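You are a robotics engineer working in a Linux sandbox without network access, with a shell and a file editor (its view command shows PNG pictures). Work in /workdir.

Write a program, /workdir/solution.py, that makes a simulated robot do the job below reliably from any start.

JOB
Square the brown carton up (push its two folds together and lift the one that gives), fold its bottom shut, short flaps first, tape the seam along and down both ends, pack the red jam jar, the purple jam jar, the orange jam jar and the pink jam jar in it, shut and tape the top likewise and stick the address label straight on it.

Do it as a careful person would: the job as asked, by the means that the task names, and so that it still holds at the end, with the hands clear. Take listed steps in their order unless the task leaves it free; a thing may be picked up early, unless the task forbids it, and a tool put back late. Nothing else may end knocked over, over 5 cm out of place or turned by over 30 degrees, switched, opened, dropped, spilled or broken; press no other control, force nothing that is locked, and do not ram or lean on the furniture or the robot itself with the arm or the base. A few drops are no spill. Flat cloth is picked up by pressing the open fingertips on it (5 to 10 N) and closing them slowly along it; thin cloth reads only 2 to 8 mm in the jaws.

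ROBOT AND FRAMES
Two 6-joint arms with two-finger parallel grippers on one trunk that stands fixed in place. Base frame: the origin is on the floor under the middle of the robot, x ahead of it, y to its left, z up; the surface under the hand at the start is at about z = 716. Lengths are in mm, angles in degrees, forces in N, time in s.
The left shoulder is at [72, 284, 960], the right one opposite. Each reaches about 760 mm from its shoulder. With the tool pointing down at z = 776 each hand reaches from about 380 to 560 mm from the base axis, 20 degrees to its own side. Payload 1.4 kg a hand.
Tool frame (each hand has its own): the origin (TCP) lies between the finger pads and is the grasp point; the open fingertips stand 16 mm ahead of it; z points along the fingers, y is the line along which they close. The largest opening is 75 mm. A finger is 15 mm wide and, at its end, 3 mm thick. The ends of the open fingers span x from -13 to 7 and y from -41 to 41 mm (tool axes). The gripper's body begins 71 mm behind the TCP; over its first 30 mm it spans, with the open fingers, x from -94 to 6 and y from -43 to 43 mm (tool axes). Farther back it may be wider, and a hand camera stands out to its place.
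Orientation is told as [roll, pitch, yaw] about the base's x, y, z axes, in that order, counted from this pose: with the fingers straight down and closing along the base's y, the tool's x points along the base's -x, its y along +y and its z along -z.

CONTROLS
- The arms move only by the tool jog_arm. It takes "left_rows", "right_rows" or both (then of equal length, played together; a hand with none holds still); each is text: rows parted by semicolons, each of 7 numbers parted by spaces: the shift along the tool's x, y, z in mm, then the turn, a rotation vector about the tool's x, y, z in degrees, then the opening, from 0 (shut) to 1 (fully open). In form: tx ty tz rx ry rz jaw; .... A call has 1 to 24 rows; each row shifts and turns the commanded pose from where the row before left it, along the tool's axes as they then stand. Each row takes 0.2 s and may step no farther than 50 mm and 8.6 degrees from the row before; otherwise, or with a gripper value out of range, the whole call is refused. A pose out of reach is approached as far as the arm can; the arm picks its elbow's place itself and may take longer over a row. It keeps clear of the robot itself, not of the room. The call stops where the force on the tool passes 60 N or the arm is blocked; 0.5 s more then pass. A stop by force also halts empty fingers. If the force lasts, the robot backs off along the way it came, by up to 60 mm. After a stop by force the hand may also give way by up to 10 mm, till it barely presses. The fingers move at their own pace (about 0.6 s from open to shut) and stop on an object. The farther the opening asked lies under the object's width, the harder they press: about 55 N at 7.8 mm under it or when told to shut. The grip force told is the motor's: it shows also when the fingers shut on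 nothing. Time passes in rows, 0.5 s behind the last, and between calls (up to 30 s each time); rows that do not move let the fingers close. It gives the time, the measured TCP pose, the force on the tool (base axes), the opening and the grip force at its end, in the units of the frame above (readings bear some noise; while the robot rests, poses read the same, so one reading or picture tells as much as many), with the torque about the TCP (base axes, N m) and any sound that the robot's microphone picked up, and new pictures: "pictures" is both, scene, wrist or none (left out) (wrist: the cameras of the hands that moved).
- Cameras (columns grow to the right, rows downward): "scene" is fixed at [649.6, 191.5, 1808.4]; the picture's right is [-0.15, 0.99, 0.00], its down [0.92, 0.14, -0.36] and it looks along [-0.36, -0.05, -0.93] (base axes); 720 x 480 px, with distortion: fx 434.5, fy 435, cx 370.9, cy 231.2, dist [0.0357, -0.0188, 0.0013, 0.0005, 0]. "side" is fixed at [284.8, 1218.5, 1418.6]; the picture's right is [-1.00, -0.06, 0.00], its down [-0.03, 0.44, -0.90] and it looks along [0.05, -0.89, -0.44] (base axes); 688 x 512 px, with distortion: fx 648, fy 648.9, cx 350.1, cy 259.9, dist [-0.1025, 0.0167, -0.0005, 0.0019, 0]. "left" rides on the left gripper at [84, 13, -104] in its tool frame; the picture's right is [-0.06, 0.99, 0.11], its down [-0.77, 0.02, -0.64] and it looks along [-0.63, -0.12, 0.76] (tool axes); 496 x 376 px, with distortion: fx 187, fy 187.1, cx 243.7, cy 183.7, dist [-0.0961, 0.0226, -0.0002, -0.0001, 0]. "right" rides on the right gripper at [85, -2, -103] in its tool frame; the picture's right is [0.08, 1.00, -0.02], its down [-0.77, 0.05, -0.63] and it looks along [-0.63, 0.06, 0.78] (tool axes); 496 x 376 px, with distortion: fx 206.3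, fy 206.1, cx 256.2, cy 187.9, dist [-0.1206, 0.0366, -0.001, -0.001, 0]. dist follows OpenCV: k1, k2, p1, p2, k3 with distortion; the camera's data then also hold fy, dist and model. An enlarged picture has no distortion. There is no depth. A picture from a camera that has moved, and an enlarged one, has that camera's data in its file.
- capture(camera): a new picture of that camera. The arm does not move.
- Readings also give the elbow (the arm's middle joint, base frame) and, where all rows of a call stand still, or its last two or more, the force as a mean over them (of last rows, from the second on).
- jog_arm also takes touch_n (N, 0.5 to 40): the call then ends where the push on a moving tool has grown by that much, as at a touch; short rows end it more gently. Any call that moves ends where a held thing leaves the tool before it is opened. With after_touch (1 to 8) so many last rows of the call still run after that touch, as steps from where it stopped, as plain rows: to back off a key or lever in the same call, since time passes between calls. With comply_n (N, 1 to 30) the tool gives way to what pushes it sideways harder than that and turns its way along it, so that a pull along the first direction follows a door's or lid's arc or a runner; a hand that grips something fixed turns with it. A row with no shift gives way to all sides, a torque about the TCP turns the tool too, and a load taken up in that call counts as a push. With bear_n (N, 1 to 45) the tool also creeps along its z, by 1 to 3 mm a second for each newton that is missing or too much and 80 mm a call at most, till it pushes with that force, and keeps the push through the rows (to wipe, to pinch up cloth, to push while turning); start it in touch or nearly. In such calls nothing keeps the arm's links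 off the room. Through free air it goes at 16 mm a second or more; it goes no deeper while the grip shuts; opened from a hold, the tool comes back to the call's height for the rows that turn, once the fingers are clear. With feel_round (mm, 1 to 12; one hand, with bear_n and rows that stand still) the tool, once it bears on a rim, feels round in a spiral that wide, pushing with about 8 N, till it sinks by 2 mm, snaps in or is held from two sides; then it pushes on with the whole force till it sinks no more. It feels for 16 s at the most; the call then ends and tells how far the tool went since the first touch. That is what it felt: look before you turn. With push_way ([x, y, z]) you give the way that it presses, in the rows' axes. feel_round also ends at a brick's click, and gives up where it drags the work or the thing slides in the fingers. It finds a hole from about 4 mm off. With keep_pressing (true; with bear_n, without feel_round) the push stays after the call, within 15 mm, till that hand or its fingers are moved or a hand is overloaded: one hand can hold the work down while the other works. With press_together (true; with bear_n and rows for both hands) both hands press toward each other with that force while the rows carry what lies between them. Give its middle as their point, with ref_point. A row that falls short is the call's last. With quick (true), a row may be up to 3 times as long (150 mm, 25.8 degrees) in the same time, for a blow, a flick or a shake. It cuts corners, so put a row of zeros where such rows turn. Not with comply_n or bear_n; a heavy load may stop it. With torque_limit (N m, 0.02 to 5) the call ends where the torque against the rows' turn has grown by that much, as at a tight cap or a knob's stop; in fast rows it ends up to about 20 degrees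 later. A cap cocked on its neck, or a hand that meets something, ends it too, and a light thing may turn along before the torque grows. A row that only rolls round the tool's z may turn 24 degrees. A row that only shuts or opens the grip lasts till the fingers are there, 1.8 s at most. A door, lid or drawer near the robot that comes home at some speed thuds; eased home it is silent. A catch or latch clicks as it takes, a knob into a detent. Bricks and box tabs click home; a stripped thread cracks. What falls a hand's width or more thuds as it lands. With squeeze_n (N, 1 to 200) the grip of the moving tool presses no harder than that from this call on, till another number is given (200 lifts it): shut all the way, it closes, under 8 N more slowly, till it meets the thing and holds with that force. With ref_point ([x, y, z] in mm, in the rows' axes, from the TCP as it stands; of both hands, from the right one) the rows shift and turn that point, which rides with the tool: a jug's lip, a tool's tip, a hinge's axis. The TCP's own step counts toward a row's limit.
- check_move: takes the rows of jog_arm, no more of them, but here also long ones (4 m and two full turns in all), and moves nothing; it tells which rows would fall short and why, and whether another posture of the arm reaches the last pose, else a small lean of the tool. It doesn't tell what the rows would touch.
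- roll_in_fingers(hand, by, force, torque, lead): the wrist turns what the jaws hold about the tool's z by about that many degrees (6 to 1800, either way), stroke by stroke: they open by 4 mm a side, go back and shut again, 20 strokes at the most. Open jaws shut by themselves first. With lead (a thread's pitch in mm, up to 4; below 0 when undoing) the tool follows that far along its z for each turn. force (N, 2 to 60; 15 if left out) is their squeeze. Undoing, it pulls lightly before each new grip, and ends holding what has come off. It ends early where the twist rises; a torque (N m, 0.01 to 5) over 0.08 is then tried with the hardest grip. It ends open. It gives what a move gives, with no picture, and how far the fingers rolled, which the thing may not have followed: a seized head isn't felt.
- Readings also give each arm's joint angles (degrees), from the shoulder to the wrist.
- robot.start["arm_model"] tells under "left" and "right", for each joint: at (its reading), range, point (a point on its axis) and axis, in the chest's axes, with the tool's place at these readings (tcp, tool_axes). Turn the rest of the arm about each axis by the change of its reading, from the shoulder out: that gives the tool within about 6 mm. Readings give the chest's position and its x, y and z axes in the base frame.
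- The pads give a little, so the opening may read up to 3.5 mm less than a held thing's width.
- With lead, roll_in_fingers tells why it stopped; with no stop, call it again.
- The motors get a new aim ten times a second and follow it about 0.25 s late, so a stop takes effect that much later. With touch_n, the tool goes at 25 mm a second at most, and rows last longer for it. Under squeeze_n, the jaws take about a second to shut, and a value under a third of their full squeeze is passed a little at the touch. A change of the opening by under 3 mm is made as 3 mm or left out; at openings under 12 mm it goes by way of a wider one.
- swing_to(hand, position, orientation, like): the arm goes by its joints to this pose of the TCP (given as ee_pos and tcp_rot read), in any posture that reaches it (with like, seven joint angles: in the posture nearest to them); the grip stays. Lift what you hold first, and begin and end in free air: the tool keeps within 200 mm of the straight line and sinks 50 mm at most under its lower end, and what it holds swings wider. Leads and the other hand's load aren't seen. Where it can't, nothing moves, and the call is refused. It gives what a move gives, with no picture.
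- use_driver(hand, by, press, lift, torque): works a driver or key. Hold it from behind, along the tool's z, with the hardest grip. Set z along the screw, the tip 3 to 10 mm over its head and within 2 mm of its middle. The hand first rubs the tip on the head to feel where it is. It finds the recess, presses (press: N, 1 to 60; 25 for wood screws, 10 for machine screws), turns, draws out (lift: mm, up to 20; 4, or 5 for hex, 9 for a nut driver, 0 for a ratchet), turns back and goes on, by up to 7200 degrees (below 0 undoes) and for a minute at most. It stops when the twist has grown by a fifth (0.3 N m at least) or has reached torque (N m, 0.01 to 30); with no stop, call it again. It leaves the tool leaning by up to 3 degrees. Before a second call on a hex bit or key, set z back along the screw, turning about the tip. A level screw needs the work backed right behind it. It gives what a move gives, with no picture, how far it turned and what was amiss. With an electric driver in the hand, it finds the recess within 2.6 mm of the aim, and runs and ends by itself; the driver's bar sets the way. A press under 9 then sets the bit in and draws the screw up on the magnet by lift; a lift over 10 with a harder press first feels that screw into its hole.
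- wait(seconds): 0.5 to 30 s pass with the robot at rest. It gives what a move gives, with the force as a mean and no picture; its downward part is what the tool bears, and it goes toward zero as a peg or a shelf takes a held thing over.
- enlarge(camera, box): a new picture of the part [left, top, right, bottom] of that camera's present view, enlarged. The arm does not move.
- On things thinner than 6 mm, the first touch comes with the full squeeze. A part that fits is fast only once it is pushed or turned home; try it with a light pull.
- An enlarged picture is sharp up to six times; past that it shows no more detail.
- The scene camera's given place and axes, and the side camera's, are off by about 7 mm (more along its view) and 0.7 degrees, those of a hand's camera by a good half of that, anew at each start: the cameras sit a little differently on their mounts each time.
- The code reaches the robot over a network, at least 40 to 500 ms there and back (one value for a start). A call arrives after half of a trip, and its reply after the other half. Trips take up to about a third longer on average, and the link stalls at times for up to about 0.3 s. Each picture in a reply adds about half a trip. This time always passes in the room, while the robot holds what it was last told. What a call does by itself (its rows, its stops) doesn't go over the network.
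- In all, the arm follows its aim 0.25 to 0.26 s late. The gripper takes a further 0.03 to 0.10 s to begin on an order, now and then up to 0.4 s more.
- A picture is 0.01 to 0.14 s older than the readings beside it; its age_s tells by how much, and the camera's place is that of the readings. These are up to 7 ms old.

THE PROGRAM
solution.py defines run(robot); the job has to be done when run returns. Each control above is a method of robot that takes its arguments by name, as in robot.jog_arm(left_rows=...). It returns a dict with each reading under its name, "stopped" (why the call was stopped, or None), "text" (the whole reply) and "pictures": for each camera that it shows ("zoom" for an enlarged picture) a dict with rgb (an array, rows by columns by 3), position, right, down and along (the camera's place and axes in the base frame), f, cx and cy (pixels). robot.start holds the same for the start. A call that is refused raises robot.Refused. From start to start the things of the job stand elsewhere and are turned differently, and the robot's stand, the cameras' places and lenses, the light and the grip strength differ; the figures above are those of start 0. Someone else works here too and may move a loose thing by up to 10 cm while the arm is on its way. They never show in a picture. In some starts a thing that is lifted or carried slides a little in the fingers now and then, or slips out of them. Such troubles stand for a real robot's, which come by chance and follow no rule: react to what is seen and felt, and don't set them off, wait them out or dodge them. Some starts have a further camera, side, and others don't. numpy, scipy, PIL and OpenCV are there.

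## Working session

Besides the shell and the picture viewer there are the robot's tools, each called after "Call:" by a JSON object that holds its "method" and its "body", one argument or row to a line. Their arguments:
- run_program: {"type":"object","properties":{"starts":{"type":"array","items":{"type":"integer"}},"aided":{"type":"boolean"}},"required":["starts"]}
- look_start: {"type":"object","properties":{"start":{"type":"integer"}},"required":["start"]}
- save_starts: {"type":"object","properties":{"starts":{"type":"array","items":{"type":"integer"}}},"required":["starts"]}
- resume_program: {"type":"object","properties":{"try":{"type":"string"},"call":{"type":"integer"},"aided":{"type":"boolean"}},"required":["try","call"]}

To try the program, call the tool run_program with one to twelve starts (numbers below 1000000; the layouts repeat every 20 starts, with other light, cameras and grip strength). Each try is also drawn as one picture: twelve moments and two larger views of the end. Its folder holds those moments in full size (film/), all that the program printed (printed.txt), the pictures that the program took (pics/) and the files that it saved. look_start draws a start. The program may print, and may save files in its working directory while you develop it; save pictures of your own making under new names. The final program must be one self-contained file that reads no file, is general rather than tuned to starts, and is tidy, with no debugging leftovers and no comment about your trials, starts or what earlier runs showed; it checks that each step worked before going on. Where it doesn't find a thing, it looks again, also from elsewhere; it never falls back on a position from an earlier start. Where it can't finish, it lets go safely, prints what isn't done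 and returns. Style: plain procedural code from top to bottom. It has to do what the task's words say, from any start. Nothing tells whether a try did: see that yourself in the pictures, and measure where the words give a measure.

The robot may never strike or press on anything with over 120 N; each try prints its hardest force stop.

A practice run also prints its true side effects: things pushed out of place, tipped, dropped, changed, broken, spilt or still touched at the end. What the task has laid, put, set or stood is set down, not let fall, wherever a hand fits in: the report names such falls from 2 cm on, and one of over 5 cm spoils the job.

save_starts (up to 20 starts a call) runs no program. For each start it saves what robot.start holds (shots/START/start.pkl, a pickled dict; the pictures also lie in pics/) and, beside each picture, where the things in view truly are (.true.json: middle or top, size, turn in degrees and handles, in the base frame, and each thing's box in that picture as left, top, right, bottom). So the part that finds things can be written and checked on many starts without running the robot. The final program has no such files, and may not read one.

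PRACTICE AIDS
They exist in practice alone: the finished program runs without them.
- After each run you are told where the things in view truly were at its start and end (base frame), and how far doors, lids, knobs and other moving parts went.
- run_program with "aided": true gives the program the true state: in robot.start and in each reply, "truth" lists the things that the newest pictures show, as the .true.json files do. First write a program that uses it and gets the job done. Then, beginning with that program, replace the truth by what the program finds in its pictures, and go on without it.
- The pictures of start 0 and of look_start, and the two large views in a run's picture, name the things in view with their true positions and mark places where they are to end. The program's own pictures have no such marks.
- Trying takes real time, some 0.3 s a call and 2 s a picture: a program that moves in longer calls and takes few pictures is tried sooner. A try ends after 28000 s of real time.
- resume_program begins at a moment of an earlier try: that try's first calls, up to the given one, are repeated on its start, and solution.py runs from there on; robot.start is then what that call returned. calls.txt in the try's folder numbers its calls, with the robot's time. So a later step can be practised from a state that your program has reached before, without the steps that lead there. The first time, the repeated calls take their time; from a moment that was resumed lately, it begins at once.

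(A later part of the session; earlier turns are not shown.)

Call:
{"method": "run_program", "body": {
  "starts": [67,90,101,102,103,104,105,106,107,108,109,111]
}}

```text
start 67: the program ran to its end; ended at 1109 s after 556 calls; force stops 0; side effects: none; picture: runs/099_start67/film.png
truly, at the start (base frame, mm): brown carton middle [425.0, -54.0, 725.0], turned -115.0 degrees; jam jar middle [414.0, -411.0, 763.0], turned 178.0 degrees; brown carton inside top [387.0, -36.0, 802.0], turned -115.0 degrees; jam jar middle [430.0, -516.0, 763.0], turned -149.0 degrees; jam jar middle [326.0, -513.0, 763.0], turned 113.0 degrees; jam jar middle [331.0, -434.0, 763.0], turned -36.0 degrees; address label middle [481.0, 346.0, 799.0], turned -104.0 degrees; hand towel middle [174.0, -869.0, 884.0], its own corners [[5.0, -1082.0, 884.0], [303.0, -1104.0, 884.0], [338.0, -663.0, 884.0], [40.0, -641.0, 884.0]], 100% lying open; soap bar drawer middle [210.0, -808.0, 779.0], slid to 0.0 (shut 0.0, open 270.0); label feeder middle [506.0, 340.0, 761.0], turned -104.0 degrees; red tape gun middle [456.0, 195.0, 752.0], turned -5.0 degrees; jar tray middle [375.0, -462.0, 729.0], turned 176.0 degrees; brown carton left bottom flap middle [361.0, 4.0, 732.0], turned to 0.0 degrees (shut 90.0, open 0.0); brown carton front bottom flap middle [347.0, -17.0, 725.0], turned to 0.0 degrees (shut 90.0, open 0.0); moth block drawer middle [532.0, -845.0, 779.0], slid to 0.0 (shut 0.0, open 270.0)
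truly, at the end (base frame, mm): brown carton middle [472.0, -109.0, 773.0], turned -148.0 degrees; jam jar middle [450.0, 10.0, 765.0], turned 119.0 degrees; brown carton inside top [431.0, -44.0, 731.0], turned -148.0 degrees; jam jar middle [488.0, -48.0, 765.0], turned -27.0 degrees; jam jar middle [374.0, -36.0, 765.0], turned 103.0 degrees; jam jar middle [412.0, -96.0, 765.0], turned 87.0 degrees; address label middle [412.0, -19.0, 824.0], turned 122.0 degrees; hand towel middle [174.0, -869.0, 884.0], its own corners [[5.0, -1082.0, 884.0], [303.0, -1104.0, 884.0], [338.0, -663.0, 884.0], [40.0, -641.0, 884.0]], 100% lying open; soap bar drawer middle [210.0, -808.0, 779.0], slid to 0.0 (shut 0.0, open 270.0); jar tray middle [375.0, -462.0, 729.0], turned 176.0 degrees
truly, parts that move: soap bar drawer slides from 0 (shut) to 270 (open) mm: 0 at the start, 0 to 0 on the way, 0 at the end; brown carton left bottom flap turns from 90 (shut) to 0 (open) degrees: 0 at the start, -3 to 96.9 on the way, 89.7 at the end; brown carton front bottom flap turns from 90 (shut) to 0 (open) degrees: 0 at the start, -1.6 to 90.5 on the way, 90 at the end; moth block drawer slides from 0 (shut) to 270 (open) mm: 0 at the start, 0 to 0 on the way, 0 at the end; brown carton right top flap turns from 90 (shut) to 0 (open) degrees: -0 at the start, -3.5 to 97 on the way, 89.8 at the end; brown carton back top flap turns from 90 (shut) to 0 (open) degrees: 0 at the start, -0.5 to 90.3 on the way, 90.1 at the end; brown carton right wall turns from 90 (shut) to 0 (open) degrees: 2 at the start, 2 to 135 on the way, 91.9 at the end; brown carton left wall turns from 90 (shut) to 0 (open) degrees: 2 at the start, 2 to 106.7 on the way, 91.9 at the end
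The carton is packed, taped and labelled.

start 90: the program ran to its end; ended at 1432 s after 633 calls; force stops 0; side effects: none; picture: runs/099_start90/film.png
truly, at the start (base frame, mm): brown carton middle [360.0, 188.0, 722.0], turned -88.0 degrees; jam jar middle [407.0, -265.0, 759.0], turned -36.0 degrees; brown carton inside top [318.0, 187.0, 799.0], turned -88.0 degrees; jam jar middle [459.0, -202.0, 759.0], turned -87.0 degrees; jam jar middle [336.0, -184.0, 759.0], turned -140.0 degrees; jam jar middle [422.0, -131.0, 759.0], turned 127.0 degrees; address label middle [370.0, 560.0, 796.0], turned -51.0 degrees; hand towel middle [337.0, -679.0, 881.0], its own corners [[210.0, -920.0, 881.0], [507.0, -886.0, 881.0], [460.0, -446.0, 881.0], [163.0, -480.0, 881.0]], 100% lying open; soap bar drawer middle [361.0, -612.0, 776.0], slid to 0.0 (shut 0.0, open 270.0); brown carton left wall middle [359.0, 214.0, 729.0], turned to 2.0 degrees (shut 90.0, open 0.0); brown carton left bottom flap middle [277.0, 210.0, 729.0], turned to 0.0 degrees (shut 90.0, open 0.0); brown carton front bottom flap middle [274.0, 185.0, 722.0], turned to 0.0 degrees (shut 90.0, open 0.0); brown carton left top flap middle [442.0, 217.0, 729.0], turned to 0.0 degrees (shut 90.0, open 0.0); brown carton front top flap middle [447.0, 192.0, 722.0], turned to 0.0 degrees (shut 90.0, open 0.0); brown carton back wall middle [366.0, 39.0, 731.0], turned to 178.0 degrees (shut 90.0, open 0.0); brown carton back bottom flap middle [280.0, 35.0, 731.0], turned to 0.0 degrees (shut 90.0, open 0.0)
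truly, at the end (base frame, mm): brown carton middle [362.0, 136.0, 770.0], turned 33.0 degrees; jam jar middle [424.0, 128.0, 761.0], turned -108.0 degrees; brown carton inside top [404.0, 72.0, 728.0], turned 33.0 degrees; jam jar middle [463.0, 70.0, 761.0], turned 48.0 degrees; jam jar middle [349.0, 80.0, 761.0], turned 163.0 degrees; jam jar middle [388.0, 19.0, 761.0], turned -110.0 degrees; address label middle [391.0, 98.0, 822.0], turned 122.0 degrees; hand towel middle [337.0, -679.0, 881.0], its own corners [[210.0, -920.0, 881.0], [507.0, -886.0, 881.0], [460.0, -446.0, 881.0], [163.0, -480.0, 881.0]], 100% lying open; soap bar drawer middle [361.0, -612.0, 776.0], slid to 0.0 (shut 0.0, open 270.0); label feeder middle [390.0, 577.0, 758.0], turned -51.0 degrees
truly, parts that move: soap bar drawer slides from 0 (shut) to 270 (open) mm: 0 at the start, 0 to 0 on the way, 0 at the end; brown carton left wall turns from 90 (shut) to 0 (open) degrees: 2 at the start, 2 to 92 on the way, 87.5 at the end; brown carton left bottom flap turns from 90 (shut) to 0 (open) degrees: 0 at the start, 0 to 110 on the way, 89.7 at the end; brown carton front bottom flap turns from 90 (shut) to 0 (open) degrees: 0 at the start, -8.5 to 90.3 on the way, 90 at the end; brown carton left top flap turns from 90 (shut) to 0 (open) degrees: 0 at the start, -4 to 98.5 on the way, 89.7 at the end; brown carton front top flap turns from 90 (shut) to 0 (open) degrees: 0 at the start, -1.9 to 90.3 on the way, 90 at the end; brown carton back wall turns from 90 (shut) to 0 (open) degrees: 178 at the start, 52.7 to 178 on the way, 92.5 at the end; brown carton back bottom flap turns from 90 (shut) to 0 (open) degrees: 0 at the start, -75.7 to 90.3 on the way, 90 at the end
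Could not shut and tape the bottom: the flap does not fold.
The carton is packed, taped and labelled.

start 101: the program ran to its end; ended at 1346 s after 578 calls; force stops 0; side effects: none; picture: runs/099_start101/film.png
truly, at the start (base frame, mm): brown carton middle [471.0, -79.0, 725.0], turned -97.0 degrees; jam jar middle [461.0, -507.0, 761.0], turned -11.0 degrees; brown carton inside top [430.0, -74.0, 802.0], turned -97.0 degrees; jam jar middle [385.0, -395.0, 761.0], turned -39.0 degrees; jam jar middle [359.0, -484.0, 761.0], turned 137.0 degrees; jam jar middle [467.0, -445.0, 761.0], turned 53.0 degrees; address label middle [544.0, 339.0, 799.0], turned -69.0 degrees; label feeder middle [568.0, 348.0, 761.0], turned -69.0 degrees; red tape gun middle [478.0, 178.0, 753.0], turned -3.0 degrees; hand towel middle [260.0, -883.0, 884.0], its own corners [[99.0, -1104.0, 884.0], [398.0, -1112.0, 884.0], [414.0, -670.0, 884.0], [116.0, -662.0, 884.0]], 100% lying open; jar tray middle [420.0, -450.0, 730.0], turned -25.0 degrees; soap bar drawer middle [293.0, -821.0, 779.0], slid to 0.0 (shut 0.0, open 270.0)
truly, at the end (base frame, mm): brown carton middle [459.0, -111.0, 773.0], turned -152.0 degrees; jam jar middle [446.0, 10.0, 763.0], turned -2.0 degrees; brown carton inside top [422.0, -43.0, 731.0], turned -152.0 degrees; jam jar middle [480.0, -51.0, 763.0], turned 80.0 degrees; jam jar middle [365.0, -31.0, 763.0], turned 75.0 degrees; jam jar middle [399.0, -96.0, 763.0], turned 173.0 degrees; address label middle [410.0, -15.0, 824.0], turned -61.0 degrees; hand towel middle [260.0, -883.0, 884.0], its own corners [[99.0, -1104.0, 884.0], [398.0, -1112.0, 884.0], [414.0, -670.0, 884.0], [116.0, -662.0, 884.0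]], 100% lying open; soap bar drawer middle [293.0, -821.0, 779.0], slid to 0.0 (shut 0.0, open 270.0)
truly, parts that move: soap bar drawer slides from 0 (shut) to 270 (open) mm: 0 at the start, 0 to 0 on the way, 0 at the end; brown carton right bottom flap turns from 90 (shut) to 0 (open) degrees: -0 at the start, -0 to 101.7 on the way, 89.7 at the end; brown carton back bottom flap turns from 90 (shut) to 0 (open) degrees: 0 at the start, -67.5 to 90.3 on the way, 90 at the end; brown carton right wall turns from 90 (shut) to 0 (open) degrees: 2 at the start, 2 to 135 on the way, 89.7 at the end; brown carton back wall turns from 90 (shut) to 0 (open) degrees: 178 at the start, 45 to 178 on the way, 90.3 at the end; brown carton right top flap turns from 90 (shut) to 0 (open) degrees: -0 at the start, -1.9 to 101.2 on the way, 89.9 at the end; brown carton back top flap turns from 90 (shut) to 0 (open) degrees: 0 at the start, -7.5 to 90.3 on the way, 90.2 at the end; brown carton left bottom flap turns from 90 (shut) to 0 (open) degrees: 0 at the start, -3.1 to 102.1 on the way, 89.7 at the end
The carton is packed, taped and labelled.

start 102: the program ran to its end; ended at 1235 s after 606 calls; force stops 0; side effects: none; picture: runs/099_start102/film.png
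truly, at the start (base frame, mm): brown carton middle [499.0, 113.0, 720.0], turned -116.0 degrees; jam jar middle [361.0, -297.0, 760.0], turned 146.0 degrees; brown carton inside top [461.0, 131.0, 797.0], turned -116.0 degrees; jam jar middle [409.0, -232.0, 760.0], turned 15.0 degrees; jam jar middle [455.0, -356.0, 760.0], turned -19.0 degrees; jam jar middle [480.0, -281.0, 760.0], turned 119.0 degrees; address label middle [549.0, 507.0, 793.0], turned -115.0 degrees; brown carton right bottom flap middle [350.0, -10.0, 723.0], turned to -0.0 degrees (shut 90.0, open 0.0); brown carton back bottom flap middle [357.0, 14.0, 729.0], turned to 0.0 degrees (shut 90.0, open 0.0); brown carton right wall middle [424.0, -46.0, 723.0], turned to 2.0 degrees (shut 90.0, open 0.0); brown carton back wall middle [435.0, -23.0, 729.0], turned to 178.0 degrees (shut 90.0, open 0.0); jar tray middle [424.0, -307.0, 724.0], turned 54.0 degrees; brown carton back top flap middle [513.0, -60.0, 729.0], turned to 0.0 degrees (shut 90.0, open 0.0); brown carton front bottom flap middle [422.0, 150.0, 720.0], turned to 0.0 degrees (shut 90.0, open 0.0); brown carton left bottom flap middle [436.0, 171.0, 727.0], turned to 0.0 degrees (shut 90.0, open 0.0); label feeder middle [572.0, 495.0, 756.0], turned -115.0 degrees
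truly, at the end (base frame, mm): brown carton middle [404.0, 69.0, 768.0], turned 35.0 degrees; jam jar middle [464.0, 59.0, 762.0], turned 67.0 degrees; brown carton inside top [449.0, 7.0, 726.0], turned 35.0 degrees; jam jar middle [502.0, 3.0, 762.0], turned 136.0 degrees; jam jar middle [389.0, 7.0, 762.0], turned -110.0 degrees; jam jar middle [429.0, -50.0, 762.0], turned -115.0 degrees; address label middle [430.0, 29.0, 818.0], turned 125.0 degrees; hand towel middle [296.0, -746.0, 879.0], its own corners [[135.0, -967.0, 879.0], [434.0, -975.0, 879.0], [450.0, -533.0, 879.0], [151.0, -525.0, 879.0]], 100% lying open; soap bar drawer middle [329.0, -684.0, 774.0], slid to 0.0 (shut 0.0, open 270.0)
truly, parts that move: brown carton right bottom flap turns from 90 (shut) to 0 (open) degrees: -0 at the start, -1.8 to 101.9 on the way, 89.7 at the end; brown carton back bottom flap turns from 90 (shut) to 0 (open) degrees: 0 at the start, -73.7 to 90.3 on the way, 90 at the end; brown carton right wall turns from 90 (shut) to 0 (open) degrees: 2 at the start, 2 to 135 on the way, 90.9 at the end; brown carton back wall turns from 90 (shut) to 0 (open) degrees: 178 at the start, 45 to 178 on the way, 89.1 at the end; brown carton back top flap turns from 90 (shut) to 0 (open) degrees: 0 at the start, 0 to 90.7 on the way, 89.9 at the end; brown carton front bottom flap turns from 90 (shut) to 0 (open) degrees: 0 at the start, -0.1 to 90.3 on the way, 90 at the end; brown carton left bottom flap turns from 90 (shut) to 0 (open) degrees: 0 at the start, 0 to 103.8 on the way, 89.7 at the end; soap bar drawer slides from 0 (shut) to 270 (open) mm: 0 at the start, 0 to 0 on the way, 0 at the end
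Could not pack the purple jam jar: stopped in row 7 (right hand): the held thing left the tool; the commanded pose is now the measured one.
The carton is packed, taped and labelled.

start 103: the program ran to its end; ended at 1211 s after 567 calls; force stops 0; side effects: none; picture: runs/099_start103/film.png
truly, at the start (base frame, mm): brown carton middle [342.0, 13.0, 728.0], turned -114.0 degrees; jam jar middle [354.0, -365.0, 765.0], turned 19.0 degrees; brown carton inside top [303.0, 29.0, 805.0], turned -114.0 degrees; jam jar middle [258.0, -346.0, 765.0], turned 100.0 degrees; jam jar middle [233.0, -450.0, 765.0], turned -85.0 degrees; jam jar middle [310.0, -451.0, 765.0], turned -69.0 degrees; address label middle [369.0, 367.0, 802.0], turned -103.0 degrees; brown carton front bottom flap middle [263.0, 47.0, 728.0], turned to 0.0 degrees (shut 90.0, open 0.0); brown carton left bottom flap middle [276.0, 69.0, 735.0], turned to 0.0 degrees (shut 90.0, open 0.0); brown carton back bottom flap middle [203.0, -90.0, 737.0], turned to 0.0 degrees (shut 90.0, open 0.0); brown carton left wall middle [352.0, 36.0, 735.0], turned to 2.0 degrees (shut 90.0, open 0.0); brown carton back wall middle [282.0, -125.0, 737.0], turned to 178.0 degrees (shut 90.0, open 0.0); jar tray middle [278.0, -410.0, 733.0], turned -106.0 degrees; brown carton right bottom flap middle [196.0, -115.0, 731.0], turned to -0.0 degrees (shut 90.0, open 0.0); brown carton right wall middle [272.0, -148.0, 731.0], turned to 2.0 degrees (shut 90.0, open 0.0); brown carton left top flap middle [427.0, 3.0, 735.0], turned to 0.0 degrees (shut 90.0, open 0.0)
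truly, at the end (base frame, mm): brown carton middle [446.0, -92.0, 776.0], turned -144.0 degrees; jam jar middle [416.0, 24.0, 767.0], turned -36.0 degrees; brown carton inside top [401.0, -30.0, 734.0], turned -144.0 degrees; jam jar middle [457.0, -32.0, 767.0], turned -73.0 degrees; jam jar middle [342.0, -28.0, 767.0], turned -139.0 degrees; jam jar middle [384.0, -87.0, 767.0], turned 56.0 degrees; address label middle [389.0, -7.0, 826.0], turned 126.0 degrees; hand towel middle [149.0, -846.0, 887.0], its own corners [[-4.0, -1072.0, 887.0], [295.0, -1070.0, 887.0], [296.0, -628.0, 887.0], [-3.0, -630.0, 887.0]], 100% lying open; soap bar drawer middle [180.0, -783.0, 782.0], slid to 0.0 (shut 0.0, open 270.0); jar tray middle [278.0, -410.0, 733.0], turned -106.0 degrees
truly, parts that move: brown carton front bottom flap turns from 90 (shut) to 0 (open) degrees: 0 at the start, -0.1 to 90.3 on the way, 90 at the end; brown carton left bottom flap turns from 90 (shut) to 0 (open) degrees: 0 at the start, -3.3 to 101.2 on the way, 89.7 at the end; brown carton back bottom flap turns from 90 (shut) to 0 (open) degrees: 0 at the start, -76.5 to 90.3 on the way, 90 at the end; brown carton left wall turns from 90 (shut) to 0 (open) degrees: 2 at the start, 2 to 135 on the way, 89.5 at the end; brown carton back wall turns from 90 (shut) to 0 (open) degrees: 178 at the start, 45 to 178 on the way, 90.5 at the end; brown carton right bottom flap turns from 90 (shut) to 0 (open) degrees: -0 at the start, -0.4 to 100.5 on the way, 89.7 at the end; brown carton right wall turns from 90 (shut) to 0 (open) degrees: 2 at the start, 2 to 106.8 on the way, 89.5 at the end; brown carton left top flap turns from 90 (shut) to 0 (open) degrees: 0 at the start, -2.5 to 102.2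 on the way, 89.9 at the end
The carton is packed, taped and labelled.

start 104: the program ran to its end; ended at 1192 s after 573 calls; force stops 0; side effects: none; picture: runs/099_start104/film.png
truly, at the start (base frame, mm): brown carton middle [321.0, 45.0, 730.0], turned -89.0 degrees; jam jar middle [297.0, -417.0, 769.0], turned 116.0 degrees; brown carton inside top [279.0, 45.0, 807.0], turned -89.0 degrees; jam jar middle [307.0, -343.0, 769.0], turned 126.0 degrees; jam jar middle [227.0, -348.0, 769.0], turned 51.0 degrees; jam jar middle [229.0, -415.0, 769.0], turned 14.0 degrees; address label middle [430.0, 412.0, 804.0], turned -97.0 degrees; brown carton left bottom flap middle [239.0, 70.0, 737.0], turned to 0.0 degrees (shut 90.0, open 0.0); brown carton front bottom flap middle [235.0, 45.0, 730.0], turned to 0.0 degrees (shut 90.0, open 0.0); brown carton left wall middle [321.0, 71.0, 737.0], turned to 2.0 degrees (shut 90.0, open 0.0); brown carton back bottom flap middle [236.0, -105.0, 739.0], turned to 0.0 degrees (shut 90.0, open 0.0); brown carton back wall middle [323.0, -104.0, 739.0], turned to 178.0 degrees (shut 90.0, open 0.0); jar tray middle [274.0, -385.0, 734.0], turned 174.0 degrees; brown carton right bottom flap middle [241.0, -130.0, 733.0], turned to -0.0 degrees (shut 90.0, open 0.0); brown carton right wall middle [323.0, -130.0, 733.0], turned to 2.0 degrees (shut 90.0, open 0.0); brown carton left top flap middle [403.0, 71.0, 737.0], turned to 0.0 degrees (shut 90.0, open 0.0)
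truly, at the end (base frame, mm): brown carton middle [370.0, 32.0, 778.0], turned 35.0 degrees; jam jar middle [394.0, -87.0, 771.0], turned -115.0 degrees; brown carton inside top [413.0, -31.0, 736.0], turned 35.0 degrees; jam jar middle [468.0, -34.0, 771.0], turned -145.0 degrees; jam jar middle [353.0, -29.0, 771.0], turned -64.0 degrees; jam jar middle [423.0, 25.0, 771.0], turned -85.0 degrees; address label middle [392.0, -9.0, 830.0], turned 124.0 degrees; hand towel middle [151.0, -811.0, 889.0], its own corners [[-7.0, -1034.0, 889.0], [292.0, -1039.0, 889.0], [303.0, -596.0, 889.0], [4.0, -591.0, 889.0]], 100% lying open; soap bar drawer middle [183.0, -748.0, 784.0], slid to 0.0 (shut 0.0, open 270.0); jar tray middle [274.0, -385.0, 734.0], turned 174.0 degrees
truly, parts that move: brown carton left bottom flap turns from 90 (shut) to 0 (open) degrees: 0 at the start, -0.1 to 98.9 on the way, 89.7 at the end; brown carton front bottom flap turns from 90 (shut) to 0 (open) degrees: 0 at the start, -0.1 to 90.3 on the way, 90 at the end; brown carton left wall turns from 90 (shut) to 0 (open) degrees: 2 at the start, 2 to 135 on the way, 90.7 at the end; brown carton back bottom flap turns from 90 (shut) to 0 (open) degrees: 0 at the start, -78.3 to 90.3 on the way, 90 at the end; brown carton back wall turns from 90 (shut) to 0 (open) degrees: 178 at the start, 45 to 178 on the way, 89.3 at the end; brown carton right bottom flap turns from 90 (shut) to 0 (open) degrees: -0 at the start, -2.7 to 98.1 on the way, 89.7 at the end; brown carton right wall turns from 90 (shut) to 0 (open) degrees: 2 at the start, 2 to 92.3 on the way, 90.7 at the end; brown carton left top flap turns from 90 (shut) to 0 (open) degrees: 0 at the start, -3.7 to 100.7 on the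 way, 89.8 at the end
The carton is packed, taped and labelled.

start 105: the program ran to its end; ended at 1348 s after 564 calls; force stops 0; side effects: none; picture: runs/099_start105/film.png
truly, at the start (base frame, mm): brown carton middle [459.0, 174.0, 725.0], turned -98.0 degrees; jam jar middle [581.0, -218.0, 764.0], turned -60.0 degrees; brown carton inside top [417.0, 180.0, 802.0], turned -98.0 degrees; jam jar middle [536.0, -168.0, 764.0], turned -53.0 degrees; jam jar middle [513.0, -286.0, 764.0], turned 50.0 degrees; jam jar middle [462.0, -207.0, 764.0], turned 3.0 degrees; address label middle [463.0, 517.0, 799.0], turned -89.0 degrees; hand towel middle [322.0, -706.0, 884.0], its own corners [[182.0, -941.0, 885.0], [480.0, -922.0, 885.0], [456.0, -480.0, 885.0], [158.0, -499.0, 885.0]], 100% lying open; soap bar drawer middle [349.0, -641.0, 779.0], slid to 0.0 (shut 0.0, open 270.0); label feeder middle [489.0, 517.0, 761.0], turned -89.0 degrees; red tape gun middle [461.0, 365.0, 753.0], turned 1.0 degrees; brown carton left bottom flap middle [381.0, 211.0, 732.0], turned to 0.0 degrees (shut 90.0, open 0.0); brown carton front bottom flap middle [373.0, 186.0, 725.0], turned to 0.0 degrees (shut 90.0, open 0.0); brown carton left wall middle [462.0, 199.0, 732.0], turned to 2.0 degrees (shut 90.0, open 0.0); jar tray middle [529.0, -214.0, 730.0], turned 117.0 degrees
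truly, at the end (base frame, mm): brown carton middle [378.0, 74.0, 774.0], turned 33.0 degrees; jam jar middle [435.0, 61.0, 766.0], turned 123.0 degrees; brown carton inside top [421.0, 10.0, 731.0], turned 33.0 degrees; jam jar middle [473.0, 3.0, 766.0], turned 107.0 degrees; jam jar middle [361.0, 12.0, 766.0], turned -6.0 degrees; jam jar middle [401.0, -47.0, 766.0], turned 127.0 degrees; address label middle [402.0, 32.0, 824.0], turned 123.0 degrees; hand towel middle [322.0, -706.0, 884.0], its own corners [[182.0, -941.0, 885.0], [480.0, -922.0, 885.0], [456.0, -480.0, 885.0], [158.0, -499.0, 885.0]], 100% lying open; soap bar drawer middle [349.0, -641.0, 779.0], slid to 0.0 (shut 0.0, open 270.0)
truly, parts that move: soap bar drawer slides from 0 (shut) to 270 (open) mm: 0 at the start, 0 to 0 on the way, 0 at the end; brown carton left bottom flap turns from 90 (shut) to 0 (open) degrees: 0 at the start, 0 to 99.4 on the way, 89.7 at the end; brown carton front bottom flap turns from 90 (shut) to 0 (open) degrees: 0 at the start, -0.1 to 90.3 on the way, 90 at the end; brown carton left wall turns from 90 (shut) to 0 (open) degrees: 2 at the start, 2 to 102.9 on the way, 91.2 at the end; moth block drawer slides from 0 (shut) to 270 (open) mm: 0 at the start, 0 to 0 on the way, 0 at the end; brown carton left top flap turns from 90 (shut) to 0 (open) degrees: 0 at the start, -3.9 to 96 on the way, 89.9 at the end; brown carton front top flap turns from 90 (shut) to 0 (open) degrees: 0 at the start, -7.6 to 90.3 on the way, 90.2 at the end; brown carton back bottom flap turns from 90 (shut) to 0 (open) degrees: 0 at the start, -70.9 to 90.3 on the way, 90 at the end
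The carton is packed, taped and labelled.

start 106: the program ran to its end; ended at 1389 s after 618 calls; force stops 0; side effects: none; picture: runs/099_start106/film.png
truly, at the start (base frame, mm): brown carton middle [403.0, 57.0, 726.0], turned -77.0 degrees; jam jar middle [435.0, -270.0, 765.0], turned -175.0 degrees; brown carton inside top [362.0, 48.0, 803.0], turned -77.0 degrees; jam jar middle [530.0, -333.0, 765.0], turned -123.0 degrees; jam jar middle [535.0, -263.0, 765.0], turned -13.0 degrees; jam jar middle [437.0, -339.0, 765.0], turned 102.0 degrees; address label middle [500.0, 518.0, 799.0], turned -106.0 degrees; hand towel middle [317.0, -743.0, 885.0], its own corners [[172.0, -975.0, 885.0], [471.0, -962.0, 885.0], [456.0, -520.0, 885.0], [157.0, -532.0, 885.0]], 100% lying open; red tape gun middle [466.0, 323.0, 753.0], turned 4.0 degrees; soap bar drawer middle [345.0, -678.0, 780.0], slid to 0.0 (shut 0.0, open 270.0); label feeder middle [525.0, 511.0, 762.0], turned -106.0 degrees; jar tray middle [491.0, -297.0, 730.0], turned 9.0 degrees; brown carton left wall middle [397.0, 82.0, 733.0], turned to 2.0 degrees (shut 90.0, open 0.0); brown carton left bottom flap middle [317.0, 64.0, 733.0], turned to 0.0 degrees (shut 90.0, open 0.0); brown carton left top flap middle [478.0, 100.0, 733.0], turned to 0.0 degrees (shut 90.0, open 0.0)
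truly, at the end (base frame, mm): brown carton middle [461.0, -111.0, 774.0], turned -153.0 degrees; jam jar middle [449.0, 9.0, 767.0], turned 170.0 degrees; brown carton inside top [426.0, -42.0, 732.0], turned -153.0 degrees; jam jar middle [480.0, -52.0, 767.0], turned 54.0 degrees; jam jar middle [368.0, -32.0, 767.0], turned -75.0 degrees; jam jar middle [398.0, -100.0, 767.0], turned -141.0 degrees; address label middle [411.0, -18.0, 824.0], turned 117.0 degrees; hand towel middle [317.0, -743.0, 885.0], its own corners [[172.0, -975.0, 885.0], [471.0, -962.0, 885.0], [456.0, -520.0, 885.0], [157.0, -532.0, 885.0]], 100% lying open; soap bar drawer middle [345.0, -678.0, 780.0], slid to 0.0 (shut 0.0, open 270.0)
truly, parts that move: soap bar drawer slides from 0 (shut) to 270 (open) mm: 0 at the start, 0 to 0 on the way, 0 at the end; brown carton left wall turns from 90 (shut) to 0 (open) degrees: 2 at the start, 2 to 135 on the way, 88.9 at the end; brown carton left bottom flap turns from 90 (shut) to 0 (open) degrees: 0 at the start, -2.7 to 99.4 on the way, 89.7 at the end; brown carton left top flap turns from 90 (shut) to 0 (open) degrees: 0 at the start, -4.6 to 97.7 on the way, 89.8 at the end; brown carton front bottom flap turns from 90 (shut) to 0 (open) degrees: 0 at the start, -0.7 to 90.3 on the way, 90 at the end; brown carton back bottom flap turns from 90 (shut) to 0 (open) degrees: 0 at the start, -78.6 to 90.3 on the way, 90 at the end; brown carton back wall turns from 90 (shut) to 0 (open) degrees: 178 at the start, 45 to 178 on the way, 91.1 at the end; brown carton back top flap turns from 90 (shut) to 0 (open) degrees: 0 at the start, -0.1 to 90.3 on the way, 90.1 at the end
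Could not pack the red jam jar: stopped in row 7 (right hand): the held thing left the tool; the commanded pose is now the measured one.
The carton is packed, taped and labelled.

start 107: the program ran to its end; ended at 1110 s after 557 calls; force stops 0; side effects: none; picture: runs/099_start107/film.png
truly, at the start (base frame, mm): brown carton middle [425.0, -54.0, 725.0], turned -115.0 degrees; jam jar middle [413.0, -411.0, 763.0], turned 178.0 degrees; brown carton inside top [387.0, -36.0, 802.0], turned -115.0 degrees; jam jar middle [430.0, -517.0, 763.0], turned -149.0 degrees; jam jar middle [326.0, -513.0, 763.0], turned 113.0 degrees; jam jar middle [331.0, -434.0, 763.0], turned -36.0 degrees; address label middle [481.0, 346.0, 799.0], turned -104.0 degrees; jar tray middle [375.0, -462.0, 729.0], turned 176.0 degrees; label feeder middle [506.0, 339.0, 761.0], turned -104.0 degrees; red tape gun middle [456.0, 195.0, 752.0], turned -5.0 degrees; brown carton right top flap middle [427.0, -247.0, 728.0], turned to -0.0 degrees (shut 90.0, open 0.0); brown carton right wall middle [352.0, -213.0, 728.0], turned to 2.0 degrees (shut 90.0, open 0.0); brown carton back top flap middle [441.0, -226.0, 734.0], turned to 0.0 degrees (shut 90.0, open 0.0); brown carton back wall middle [363.0, -190.0, 734.0], turned to 178.0 degrees (shut 90.0, open 0.0); brown carton right bottom flap middle [277.0, -178.0, 728.0], turned to -0.0 degrees (shut 90.0, open 0.0); brown carton back bottom flap middle [284.0, -154.0, 734.0], turned to 0.0 degrees (shut 90.0, open 0.0)
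truly, at the end (base frame, mm): brown carton middle [455.0, -109.0, 773.0], turned -153.0 degrees; jam jar middle [446.0, 7.0, 765.0], turned 115.0 degrees; brown carton inside top [420.0, -41.0, 731.0], turned -153.0 degrees; jam jar middle [476.0, -51.0, 765.0], turned -32.0 degrees; jam jar middle [366.0, -34.0, 765.0], turned 98.0 degrees; jam jar middle [394.0, -94.0, 765.0], turned 82.0 degrees; address label middle [399.0, -11.0, 825.0], turned 117.0 degrees; hand towel middle [174.0, -869.0, 884.0], its own corners [[4.0, -1082.0, 884.0], [302.0, -1104.0, 884.0], [338.0, -663.0, 884.0], [40.0, -641.0, 884.0]], 100% lying open; soap bar drawer middle [210.0, -808.0, 779.0], slid to 0.0 (shut 0.0, open 270.0); jar tray middle [375.0, -462.0, 729.0], turned 176.0 degrees
truly, parts that move: brown carton right top flap turns from 90 (shut) to 0 (open) degrees: -0 at the start, -3.3 to 99 on the way, 89.7 at the end; brown carton right wall turns from 90 (shut) to 0 (open) degrees: 2 at the start, 2 to 105.9 on the way, 89.9 at the end; brown carton back top flap turns from 90 (shut) to 0 (open) degrees: 0 at the start, -1.1 to 90.3 on the way, 90.1 at the end; brown carton back wall turns from 90 (shut) to 0 (open) degrees: 178 at the start, 45 to 178 on the way, 90.1 at the end; brown carton right bottom flap turns from 90 (shut) to 0 (open) degrees: -0 at the start, -0.7 to 97.2 on the way, 89.7 at the end; brown carton back bottom flap turns from 90 (shut) to 0 (open) degrees: 0 at the start, -77.1 to 90.3 on the way, 90 at the end; soap bar drawer slides from 0 (shut) to 270 (open) mm: 0 at the start, 0 to 0 on the way, 0 at the end; brown carton left bottom flap turns from 90 (shut) to 0 (open) degrees: 0 at the start, -2.9 to 97.2 on the way, 89.7 at the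 end
The carton is packed, taped and labelled.

start 108: the program ran to its end; ended at 1107 s after 549 calls; force stops 0; side effects: none; picture: runs/099_start108/film.png
truly, at the start (base frame, mm): brown carton middle [490.0, 56.0, 728.0], turned -92.0 degrees; jam jar middle [404.0, -410.0, 764.0], turned 81.0 degrees; brown carton inside top [448.0, 58.0, 805.0], turned -92.0 degrees; jam jar middle [425.0, -313.0, 764.0], turned 14.0 degrees; jam jar middle [522.0, -363.0, 764.0], turned -23.0 degrees; jam jar middle [469.0, -422.0, 764.0], turned -18.0 degrees; address label middle [417.0, 453.0, 802.0], turned -76.0 degrees; hand towel middle [326.0, -769.0, 887.0], its own corners [[190.0, -1007.0, 887.0], [488.0, -983.0, 887.0], [457.0, -541.0, 887.0], [159.0, -565.0, 887.0]], 100% lying open; soap bar drawer middle [352.0, -704.0, 782.0], slid to 0.0 (shut 0.0, open 270.0); label feeder middle [442.0, 459.0, 764.0], turned -76.0 degrees; red tape gun middle [457.0, 305.0, 755.0], turned -5.0 degrees; jar tray middle [469.0, -369.0, 733.0], turned -111.0 degrees; brown carton left bottom flap middle [408.0, 84.0, 735.0], turned to 0.0 degrees (shut 90.0, open 0.0); brown carton front bottom flap middle [404.0, 59.0, 728.0], turned to 0.0 degrees (shut 90.0, open 0.0); brown carton left wall middle [491.0, 81.0, 735.0], turned to 2.0 degrees (shut 90.0, open 0.0)
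truly, at the end (base frame, mm): brown carton middle [456.0, -116.0, 776.0], turned -142.0 degrees; jam jar middle [423.0, 5.0, 766.0], turned 27.0 degrees; brown carton inside top [409.0, -56.0, 734.0], turned -142.0 degrees; jam jar middle [470.0, -55.0, 766.0], turned 141.0 degrees; jam jar middle [355.0, -53.0, 766.0], turned -99.0 degrees; jam jar middle [401.0, -112.0, 766.0], turned 111.0 degrees; address label middle [390.0, -30.0, 827.0], turned 128.0 degrees; hand towel middle [326.0, -769.0, 887.0], its own corners [[190.0, -1007.0, 887.0], [488.0, -983.0, 887.0], [457.0, -541.0, 887.0], [159.0, -565.0, 887.0]], 100% lying open; soap bar drawer middle [352.0, -704.0, 782.0], slid to 0.0 (shut 0.0, open 270.0)
truly, parts that move: soap bar drawer slides from 0 (shut) to 270 (open) mm: 0 at the start, 0 to 0 on the way, 0 at the end; brown carton left bottom flap turns from 90 (shut) to 0 (open) degrees: 0 at the start, -2.7 to 99 on the way, 89.7 at the end; brown carton front bottom flap turns from 90 (shut) to 0 (open) degrees: 0 at the start, -1.1 to 90.3 on the way, 90 at the end; brown carton left wall turns from 90 (shut) to 0 (open) degrees: 2 at the start, 2 to 135 on the way, 91 at the end; moth block drawer slides from 0 (shut) to 270 (open) mm: 0 at the start, 0 to 0 on the way, 0 at the end; brown carton right bottom flap turns from 90 (shut) to 0 (open) degrees: -0 at the start, -0 to 100.5 on the way, 89.7 at the end; brown carton back bottom flap turns from 90 (shut) to 0 (open) degrees: 0 at the start, -58.9 to 90.3 on the way, 90 at the end; brown carton back wall turns from 90 (shut) to 0 (open) degrees: 178 at the start, 45 to 178 on the way, 89 at the end
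The carton is packed, taped and labelled.

start 109: the program ran to its end; ended at 1225 s after 555 calls; force stops 0; side effects: none; picture: runs/099_start109/film.png
truly, at the start (base frame, mm): brown carton middle [431.0, 82.0, 712.0], turned -81.0 degrees; jam jar middle [501.0, -255.0, 749.0], turned 113.0 degrees; brown carton inside top [389.0, 76.0, 789.0], turned -81.0 degrees; jam jar middle [495.0, -349.0, 749.0], turned -33.0 degrees; jam jar middle [587.0, -347.0, 749.0], turned -159.0 degrees; jam jar middle [579.0, -269.0, 749.0], turned -139.0 degrees; address label middle [482.0, 434.0, 785.0], turned -71.0 degrees; label feeder middle [507.0, 443.0, 748.0], turned -71.0 degrees; hand towel middle [373.0, -804.0, 871.0], its own corners [[241.0, -1042.0, 871.0], [538.0, -1014.0, 871.0], [501.0, -574.0, 871.0], [203.0, -602.0, 871.0]], 100% lying open; soap bar drawer middle [398.0, -738.0, 766.0], slid to 0.0 (shut 0.0, open 270.0); red tape gun middle [477.0, 273.0, 739.0], turned 7.0 degrees; jar tray middle [552.0, -301.0, 716.0], turned -11.0 degrees; brown carton left wall middle [427.0, 107.0, 718.0], turned to 2.0 degrees (shut 90.0, open 0.0); brown carton left bottom flap middle [345.0, 94.0, 718.0], turned to 0.0 degrees (shut 90.0, open 0.0); brown carton left top flap middle [508.0, 120.0, 718.0], turned to 0.0 degrees (shut 90.0, open 0.0)
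truly, at the end (base frame, mm): brown carton middle [386.0, 30.0, 760.0], turned 29.0 degrees; jam jar middle [444.0, 17.0, 751.0], turned 53.0 degrees; brown carton inside top [423.0, -37.0, 718.0], turned 29.0 degrees; jam jar middle [481.0, -43.0, 751.0], turned 87.0 degrees; jam jar middle [369.0, -26.0, 751.0], turned -98.0 degrees; jam jar middle [404.0, -86.0, 751.0], turned 88.0 degrees; address label middle [404.0, -11.0, 811.0], turned 119.0 degrees; hand towel middle [373.0, -804.0, 871.0], its own corners [[241.0, -1042.0, 871.0], [538.0, -1014.0, 871.0], [501.0, -574.0, 871.0], [203.0, -602.0, 871.0]], 100% lying open; soap bar drawer middle [398.0, -738.0, 766.0], slid to 0.0 (shut 0.0, open 270.0)
truly, parts that move: soap bar drawer slides from 0 (shut) to 270 (open) mm: 0 at the start, 0 to 0 on the way, 0 at the end; brown carton left wall turns from 90 (shut) to 0 (open) degrees: 2 at the start, 2 to 92.5 on the way, 89.3 at the end; brown carton left bottom flap turns from 90 (shut) to 0 (open) degrees: 0 at the start, -0.4 to 106.5 on the way, 89.7 at the end; brown carton left top flap turns from 90 (shut) to 0 (open) degrees: 0 at the start, -1.4 to 99.8 on the way, 89.7 at the end; moth block drawer slides from 0 (shut) to 270 (open) mm: 0 at the start, 0 to 0 on the way, 0 at the end; brown carton front top flap turns from 90 (shut) to 0 (open) degrees: 0 at the start, 0 to 90.3 on the way, 90 at the end; brown carton back bottom flap turns from 90 (shut) to 0 (open) degrees: 0 at the start, -66.8 to 90.3 on the way, 90 at the end; brown carton back wall turns from 90 (shut) to 0 (open) degrees: 178 at the start, 45 to 178 on the way, 90.7 at the end
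The carton is packed, taped and labelled.

start 111: the program ran to its end; ended at 1383 s after 690 calls; force stops 0; side effects: none; picture: runs/099_start111/film.png
truly, at the start (base frame, mm): brown carton middle [348.0, 9.0, 730.0], turned -93.0 degrees; jam jar middle [367.0, -402.0, 765.0], turned 61.0 degrees; brown carton inside top [306.0, 11.0, 807.0], turned -93.0 degrees; jam jar middle [301.0, -464.0, 765.0], turned 128.0 degrees; jam jar middle [327.0, -524.0, 765.0], turned -150.0 degrees; jam jar middle [400.0, -490.0, 765.0], turned -28.0 degrees; address label middle [375.0, 349.0, 803.0], turned -93.0 degrees; brown carton left bottom flap middle [267.0, 38.0, 736.0], turned to 0.0 degrees (shut 90.0, open 0.0); brown carton front bottom flap middle [261.0, 13.0, 730.0], turned to 0.0 degrees (shut 90.0, open 0.0); soap bar drawer middle [186.0, -799.0, 784.0], slid to 0.0 (shut 0.0, open 270.0); brown carton left wall middle [349.0, 34.0, 736.0], turned to 2.0 degrees (shut 90.0, open 0.0); hand towel middle [155.0, -862.0, 889.0], its own corners [[0.0, -1087.0, 889.0], [299.0, -1088.0, 889.0], [304.0, -645.0, 889.0], [5.0, -644.0, 889.0]], 100% lying open; brown carton back bottom flap middle [253.0, -136.0, 739.0], turned to 0.0 degrees (shut 90.0, open 0.0); brown carton back wall middle [340.0, -141.0, 739.0], turned to 178.0 degrees (shut 90.0, open 0.0); brown carton right bottom flap middle [256.0, -162.0, 732.0], turned to -0.0 degrees (shut 90.0, open 0.0); brown carton right wall middle [338.0, -166.0, 732.0], turned to 2.0 degrees (shut 90.0, open 0.0)
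truly, at the end (base frame, mm): brown carton middle [433.0, -126.0, 778.0], turned -142.0 degrees; jam jar middle [399.0, -8.0, 767.0], turned 8.0 degrees; brown carton inside top [387.0, -65.0, 736.0], turned -142.0 degrees; jam jar middle [445.0, -64.0, 767.0], turned -56.0 degrees; jam jar middle [328.0, -60.0, 767.0], turned 158.0 degrees; jam jar middle [374.0, -120.0, 767.0], turned 100.0 degrees; address label middle [369.0, -38.0, 828.0], turned 128.0 degrees; hand towel middle [155.0, -862.0, 889.0], its own corners [[0.0, -1087.0, 889.0], [299.0, -1088.0, 889.0], [304.0, -645.0, 889.0], [5.0, -644.0, 889.0]], 100% lying open; soap bar drawer middle [186.0, -799.0, 784.0], slid to 0.0 (shut 0.0, open 270.0); jar tray middle [350.0, -479.0, 734.0], turned -149.0 degrees
truly, parts that move: brown carton left bottom flap turns from 90 (shut) to 0 (open) degrees: 0 at the start, -2.9 to 98.3 on the way, 89.7 at the end; brown carton front bottom flap turns from 90 (shut) to 0 (open) degrees: 0 at the start, -0.3 to 90.8 on the way, 90 at the end; soap bar drawer slides from 0 (shut) to 270 (open) mm: 0 at the start, 0 to 0 on the way, 0 at the end; brown carton left wall turns from 90 (shut) to 0 (open) degrees: 2 at the start, 2 to 135 on the way, 89.1 at the end; brown carton back bottom flap turns from 90 (shut) to 0 (open) degrees: 0 at the start, -65.2 to 90.3 on the way, 90 at the end; brown carton back wall turns from 90 (shut) to 0 (open) degrees: 178 at the start, 45 to 178 on the way, 90.9 at the end; brown carton right bottom flap turns from 90 (shut) to 0 (open) degrees: -0 at the start, -0.2 to 99.9 on the way, 89.7 at the end; brown carton right wall turns from 90 (shut) to 0 (open) degrees: 2 at the start, 2 to 106.7 on the way, 89.1 at the end
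Could not square the carton up: the carton does not slide.
Could not shut and tape the bottom: row 1 (row 1: the arm would meet the other arm; short by 23.0 mm and 3.0 degrees).
The carton is packed, taped and labelled.
```

```bash
cd /workdir && mkdir -p out/c18a && cp src/*.py out/c18a/ && ls runs/099_start101 runs/099_start101/film; dev/f 099 111 1 22 8; echo; dev/f 099 111 2 12 8; echo; dev/f 099 90 1 8 6
```

```text
runs/099_start101:
calls.txt
film
film.png
fits.pkl
log.txt
moves.pkl
pics
printed.txt
solution.py
state
views

runs/099_start101/film:
00_0s.png
01_65s.png
02_114s.png
03_246s.png
04_411s.png
05_622s.png
06_740s.png
07_960s.png
08_1099s.png
09_1239s.png
10_1262s.png
11_1346s.png
[62] tray (0.93,348.00,-480.00,30.00,188.00)
[63] spot (390,-60,36) 21
[63] park (536,468,-60) 30
[63] ===== 1 lay the tape gun ready 138
[68] gun (368.5,206.2,-20.3) 0.84 0.90 0.19
[72] @ taken
[77] @ laid g59.9 []
[77] ===== 2 square the carton up 193
[78] see 1 (346,7,730) y-93 sk2 (0,0,0,0) (0.90) 
[78] flat goal (450,-60,-70) 24
[78] y 25.0 18.0 [64, 58, 56]
[80] see 1 (346,7,730) y-93 sk2 (0,0,0,0) (0.84) 
[84] see 1 (419,-36,730) y-85 sk2 (0,0,1,0) (0.99) 
[84] y 25.0 18.0 [58, 59, 56]
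[87] see 1 (419,-36,730) y-84 sk2 (0,0,1,0) (1.00) 
[91] see 1 (432,-57,730) y-79 sk2 (0,0,1,0) (1.00) 
[91] y 25.0 18.0 [60, 58, 56]
[93] see 1 (432,-57,730) y-79 sk2 (0,0,2,0) (1.00) 
[96] see 1 (470,-95,730) y-59 sk2 (0,0,1,1) (0.89) 
[96] y 25.0 18.0 [44, 51, 56]
[98] see 1 (469,-95,730) y-59 sk2 (0,0,1,1) (0.87) 
[101] see 1 (471,-54,730) y-72 sk2 (0,0,1,1) (1.00) 
[101] TROUBLE the carton does not slide square_up:1426 slide_flat:1378
[106] see 1 (471,-54,730) y-72 sk2 (0,0,0,1) (1.00) 
[106] flat goal (450,-60,-70) 24
[106] y 25.0 18.0 [54, 55, 56]
[109] see 1 (472,-54,730) y-72 sk2 (0,0,0,1) (1.00) 
[112] see 1 (455,-63,730) y-70 sk2 (0,0,0,1) (1.00) 
[115] see 1 (455,-63,730) y-70 sk2 (0,0,0,1) (1.00) 
[119] @ lifted L(512,-117,11) F(-1,-2,-21) g0 R(487,-231,105) F(1,3,5) g75
[122] see 1 (459,-65,730) y-67 sk2 (0,0,0,1) (0.99) 

[253] >> heard: rip
[256] >> heard: snap
[256] @ cut roller (108,5,6) F (-4,0,0) R (-7,-45,55)
[265] @ laid g59.9 ['rip', 'snap']
[266] see 1 (319,-5,853) y46 sk91 (90,90,90,90) (0.92) 
[269] see 1 (315,-4,853) y46 sk91 (90,90,90,90) (0.90) 
[272] gun (532.5,463.7,-53.8) 0.61 0.57 0.92
[275] gun (535.0,466.5,-59.5) 0.74 0.93 0.27
[279] @ taken
[283] >> left(row 2: MEET; short by 7.0 mm and 1.0 degrees)
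[284] >> left(row 1: MEET; short by 15.0 mm and 2.0 degrees)
[285] >> left(row 1: MEET; short by 23.0 mm and 3.0 degrees)
[285] TROUBLE row 1 (row 1: MEET; short by 23.0 mm and 3.0 degrees) tape_seam:1947 tape_near_half:1908 home_in:1171 work:1159 move:381 play:263
[299] see 3 (316,-1,853) y45 sk91 (90,90,90,90) (0.91,0.77) 
[302] see 3 (316,-1,853) y45 sk91 (90,90,90,90) (0.90,0.68,0.86,0.83,0.90,0.72,0.65,0.71,0.70,0.72,0.86,0.68,0.85,0.83,0.86,0.88,0.67,0.85,0.82,0.88,0
[305] see 3 (316,-1,853) y45 sk91 (90,90,90,90) (0.89,0.81,0.82,0.85,0.89,0.73,0.65,0.68,0.69,0.73,0.85,0.78,0.79,0.82,0.85,0.85,0.78,0.79,0.82,0.85,0
[308] see 3 (316,-1,853) y45 sk91 (90,90,90,90) (0.89,0.67,0.86,0.83,0.89,0.71,0.64,0.71,0.70,0.71,0.86,0.68,0.84,0.83,0.86,0.87,0.67,0.84,0.82,0.87,0
[312] see 3 (316,-2,853) y45 sk91 (90,90,89,90) (0.90) 
[319] see 3 (343,1,853) y38 sk91 (90,90,90,90) (0.88) 

[179] fold 24 F4.5 lag 4 F(-5,0,-1) F(6,1,-9)
[180] fold 42 F4.9 lag 6 F(-5,0,-2) F(6,1,-9)
[181] fold 60 F5.7 lag 12 F(-4,-1,-6) F(5,1,-9)
[182] fold 60 F7.7 lag 8 F(-4,0,-7) F(5,1,-9)
[183] fold 90 F9.1 lag 25 F(0,-3,-15) F(3,1,-9)
[184] fold 90 F10.0 lag 24 F(0,-4,-16) F(3,1,-9)
[185] fold 90 F10.0 lag 24 F(0,-3,-16) F(3,1,-9)
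[186] fold 90 F10.0 lag 23 F(0,-3,-16) F(3,1,-9)
[186] TROUBLE the flap does not fold fold_flaps:1801 fold_short_flaps:1738 fold:1700
[196] see 3 (381,139,844) y37 sk96 (-1,38,-36,50) (0.83,0.89) 
[199] see 3 (381,139,844) y37 sk96 (-1,38,-36,50) (0.89,0.79,0.75,0.75,0.75,0.89,0.79,0.75,0.75,0.75,0.81,0.70,0.67,0.68,0.67,0.82,0.71,0.68,0.68,0.67
[202] see 3 (381,139,844) y37 sk96 (-1,38,-36,49) (0.88,0.81,0.85,0.88,0.86,0.78,0.71,0.75,0.78,0.76,0.87,0.79,0.83,0.87,0.84,0.87,0.79,0.83,0.87,0.84
[205] see 3 (381,139,844) y37 sk96 (-1,38,-36,49) (0.89,0.78,0.75,0.75,0.75,0.89,0.78,0.75,0.75,0.74,0.81,0.70,0.67,0.67,0.67,0.81,0.70,0.67,0.68,0.67
[209] see 3 (382,139,844) y37 sk96 (-1,38,-36,48) (0.89) 
[213] see 3 (381,140,844) y37 sk95 (-2,36,-37,48) (0.79,0.79) 
```

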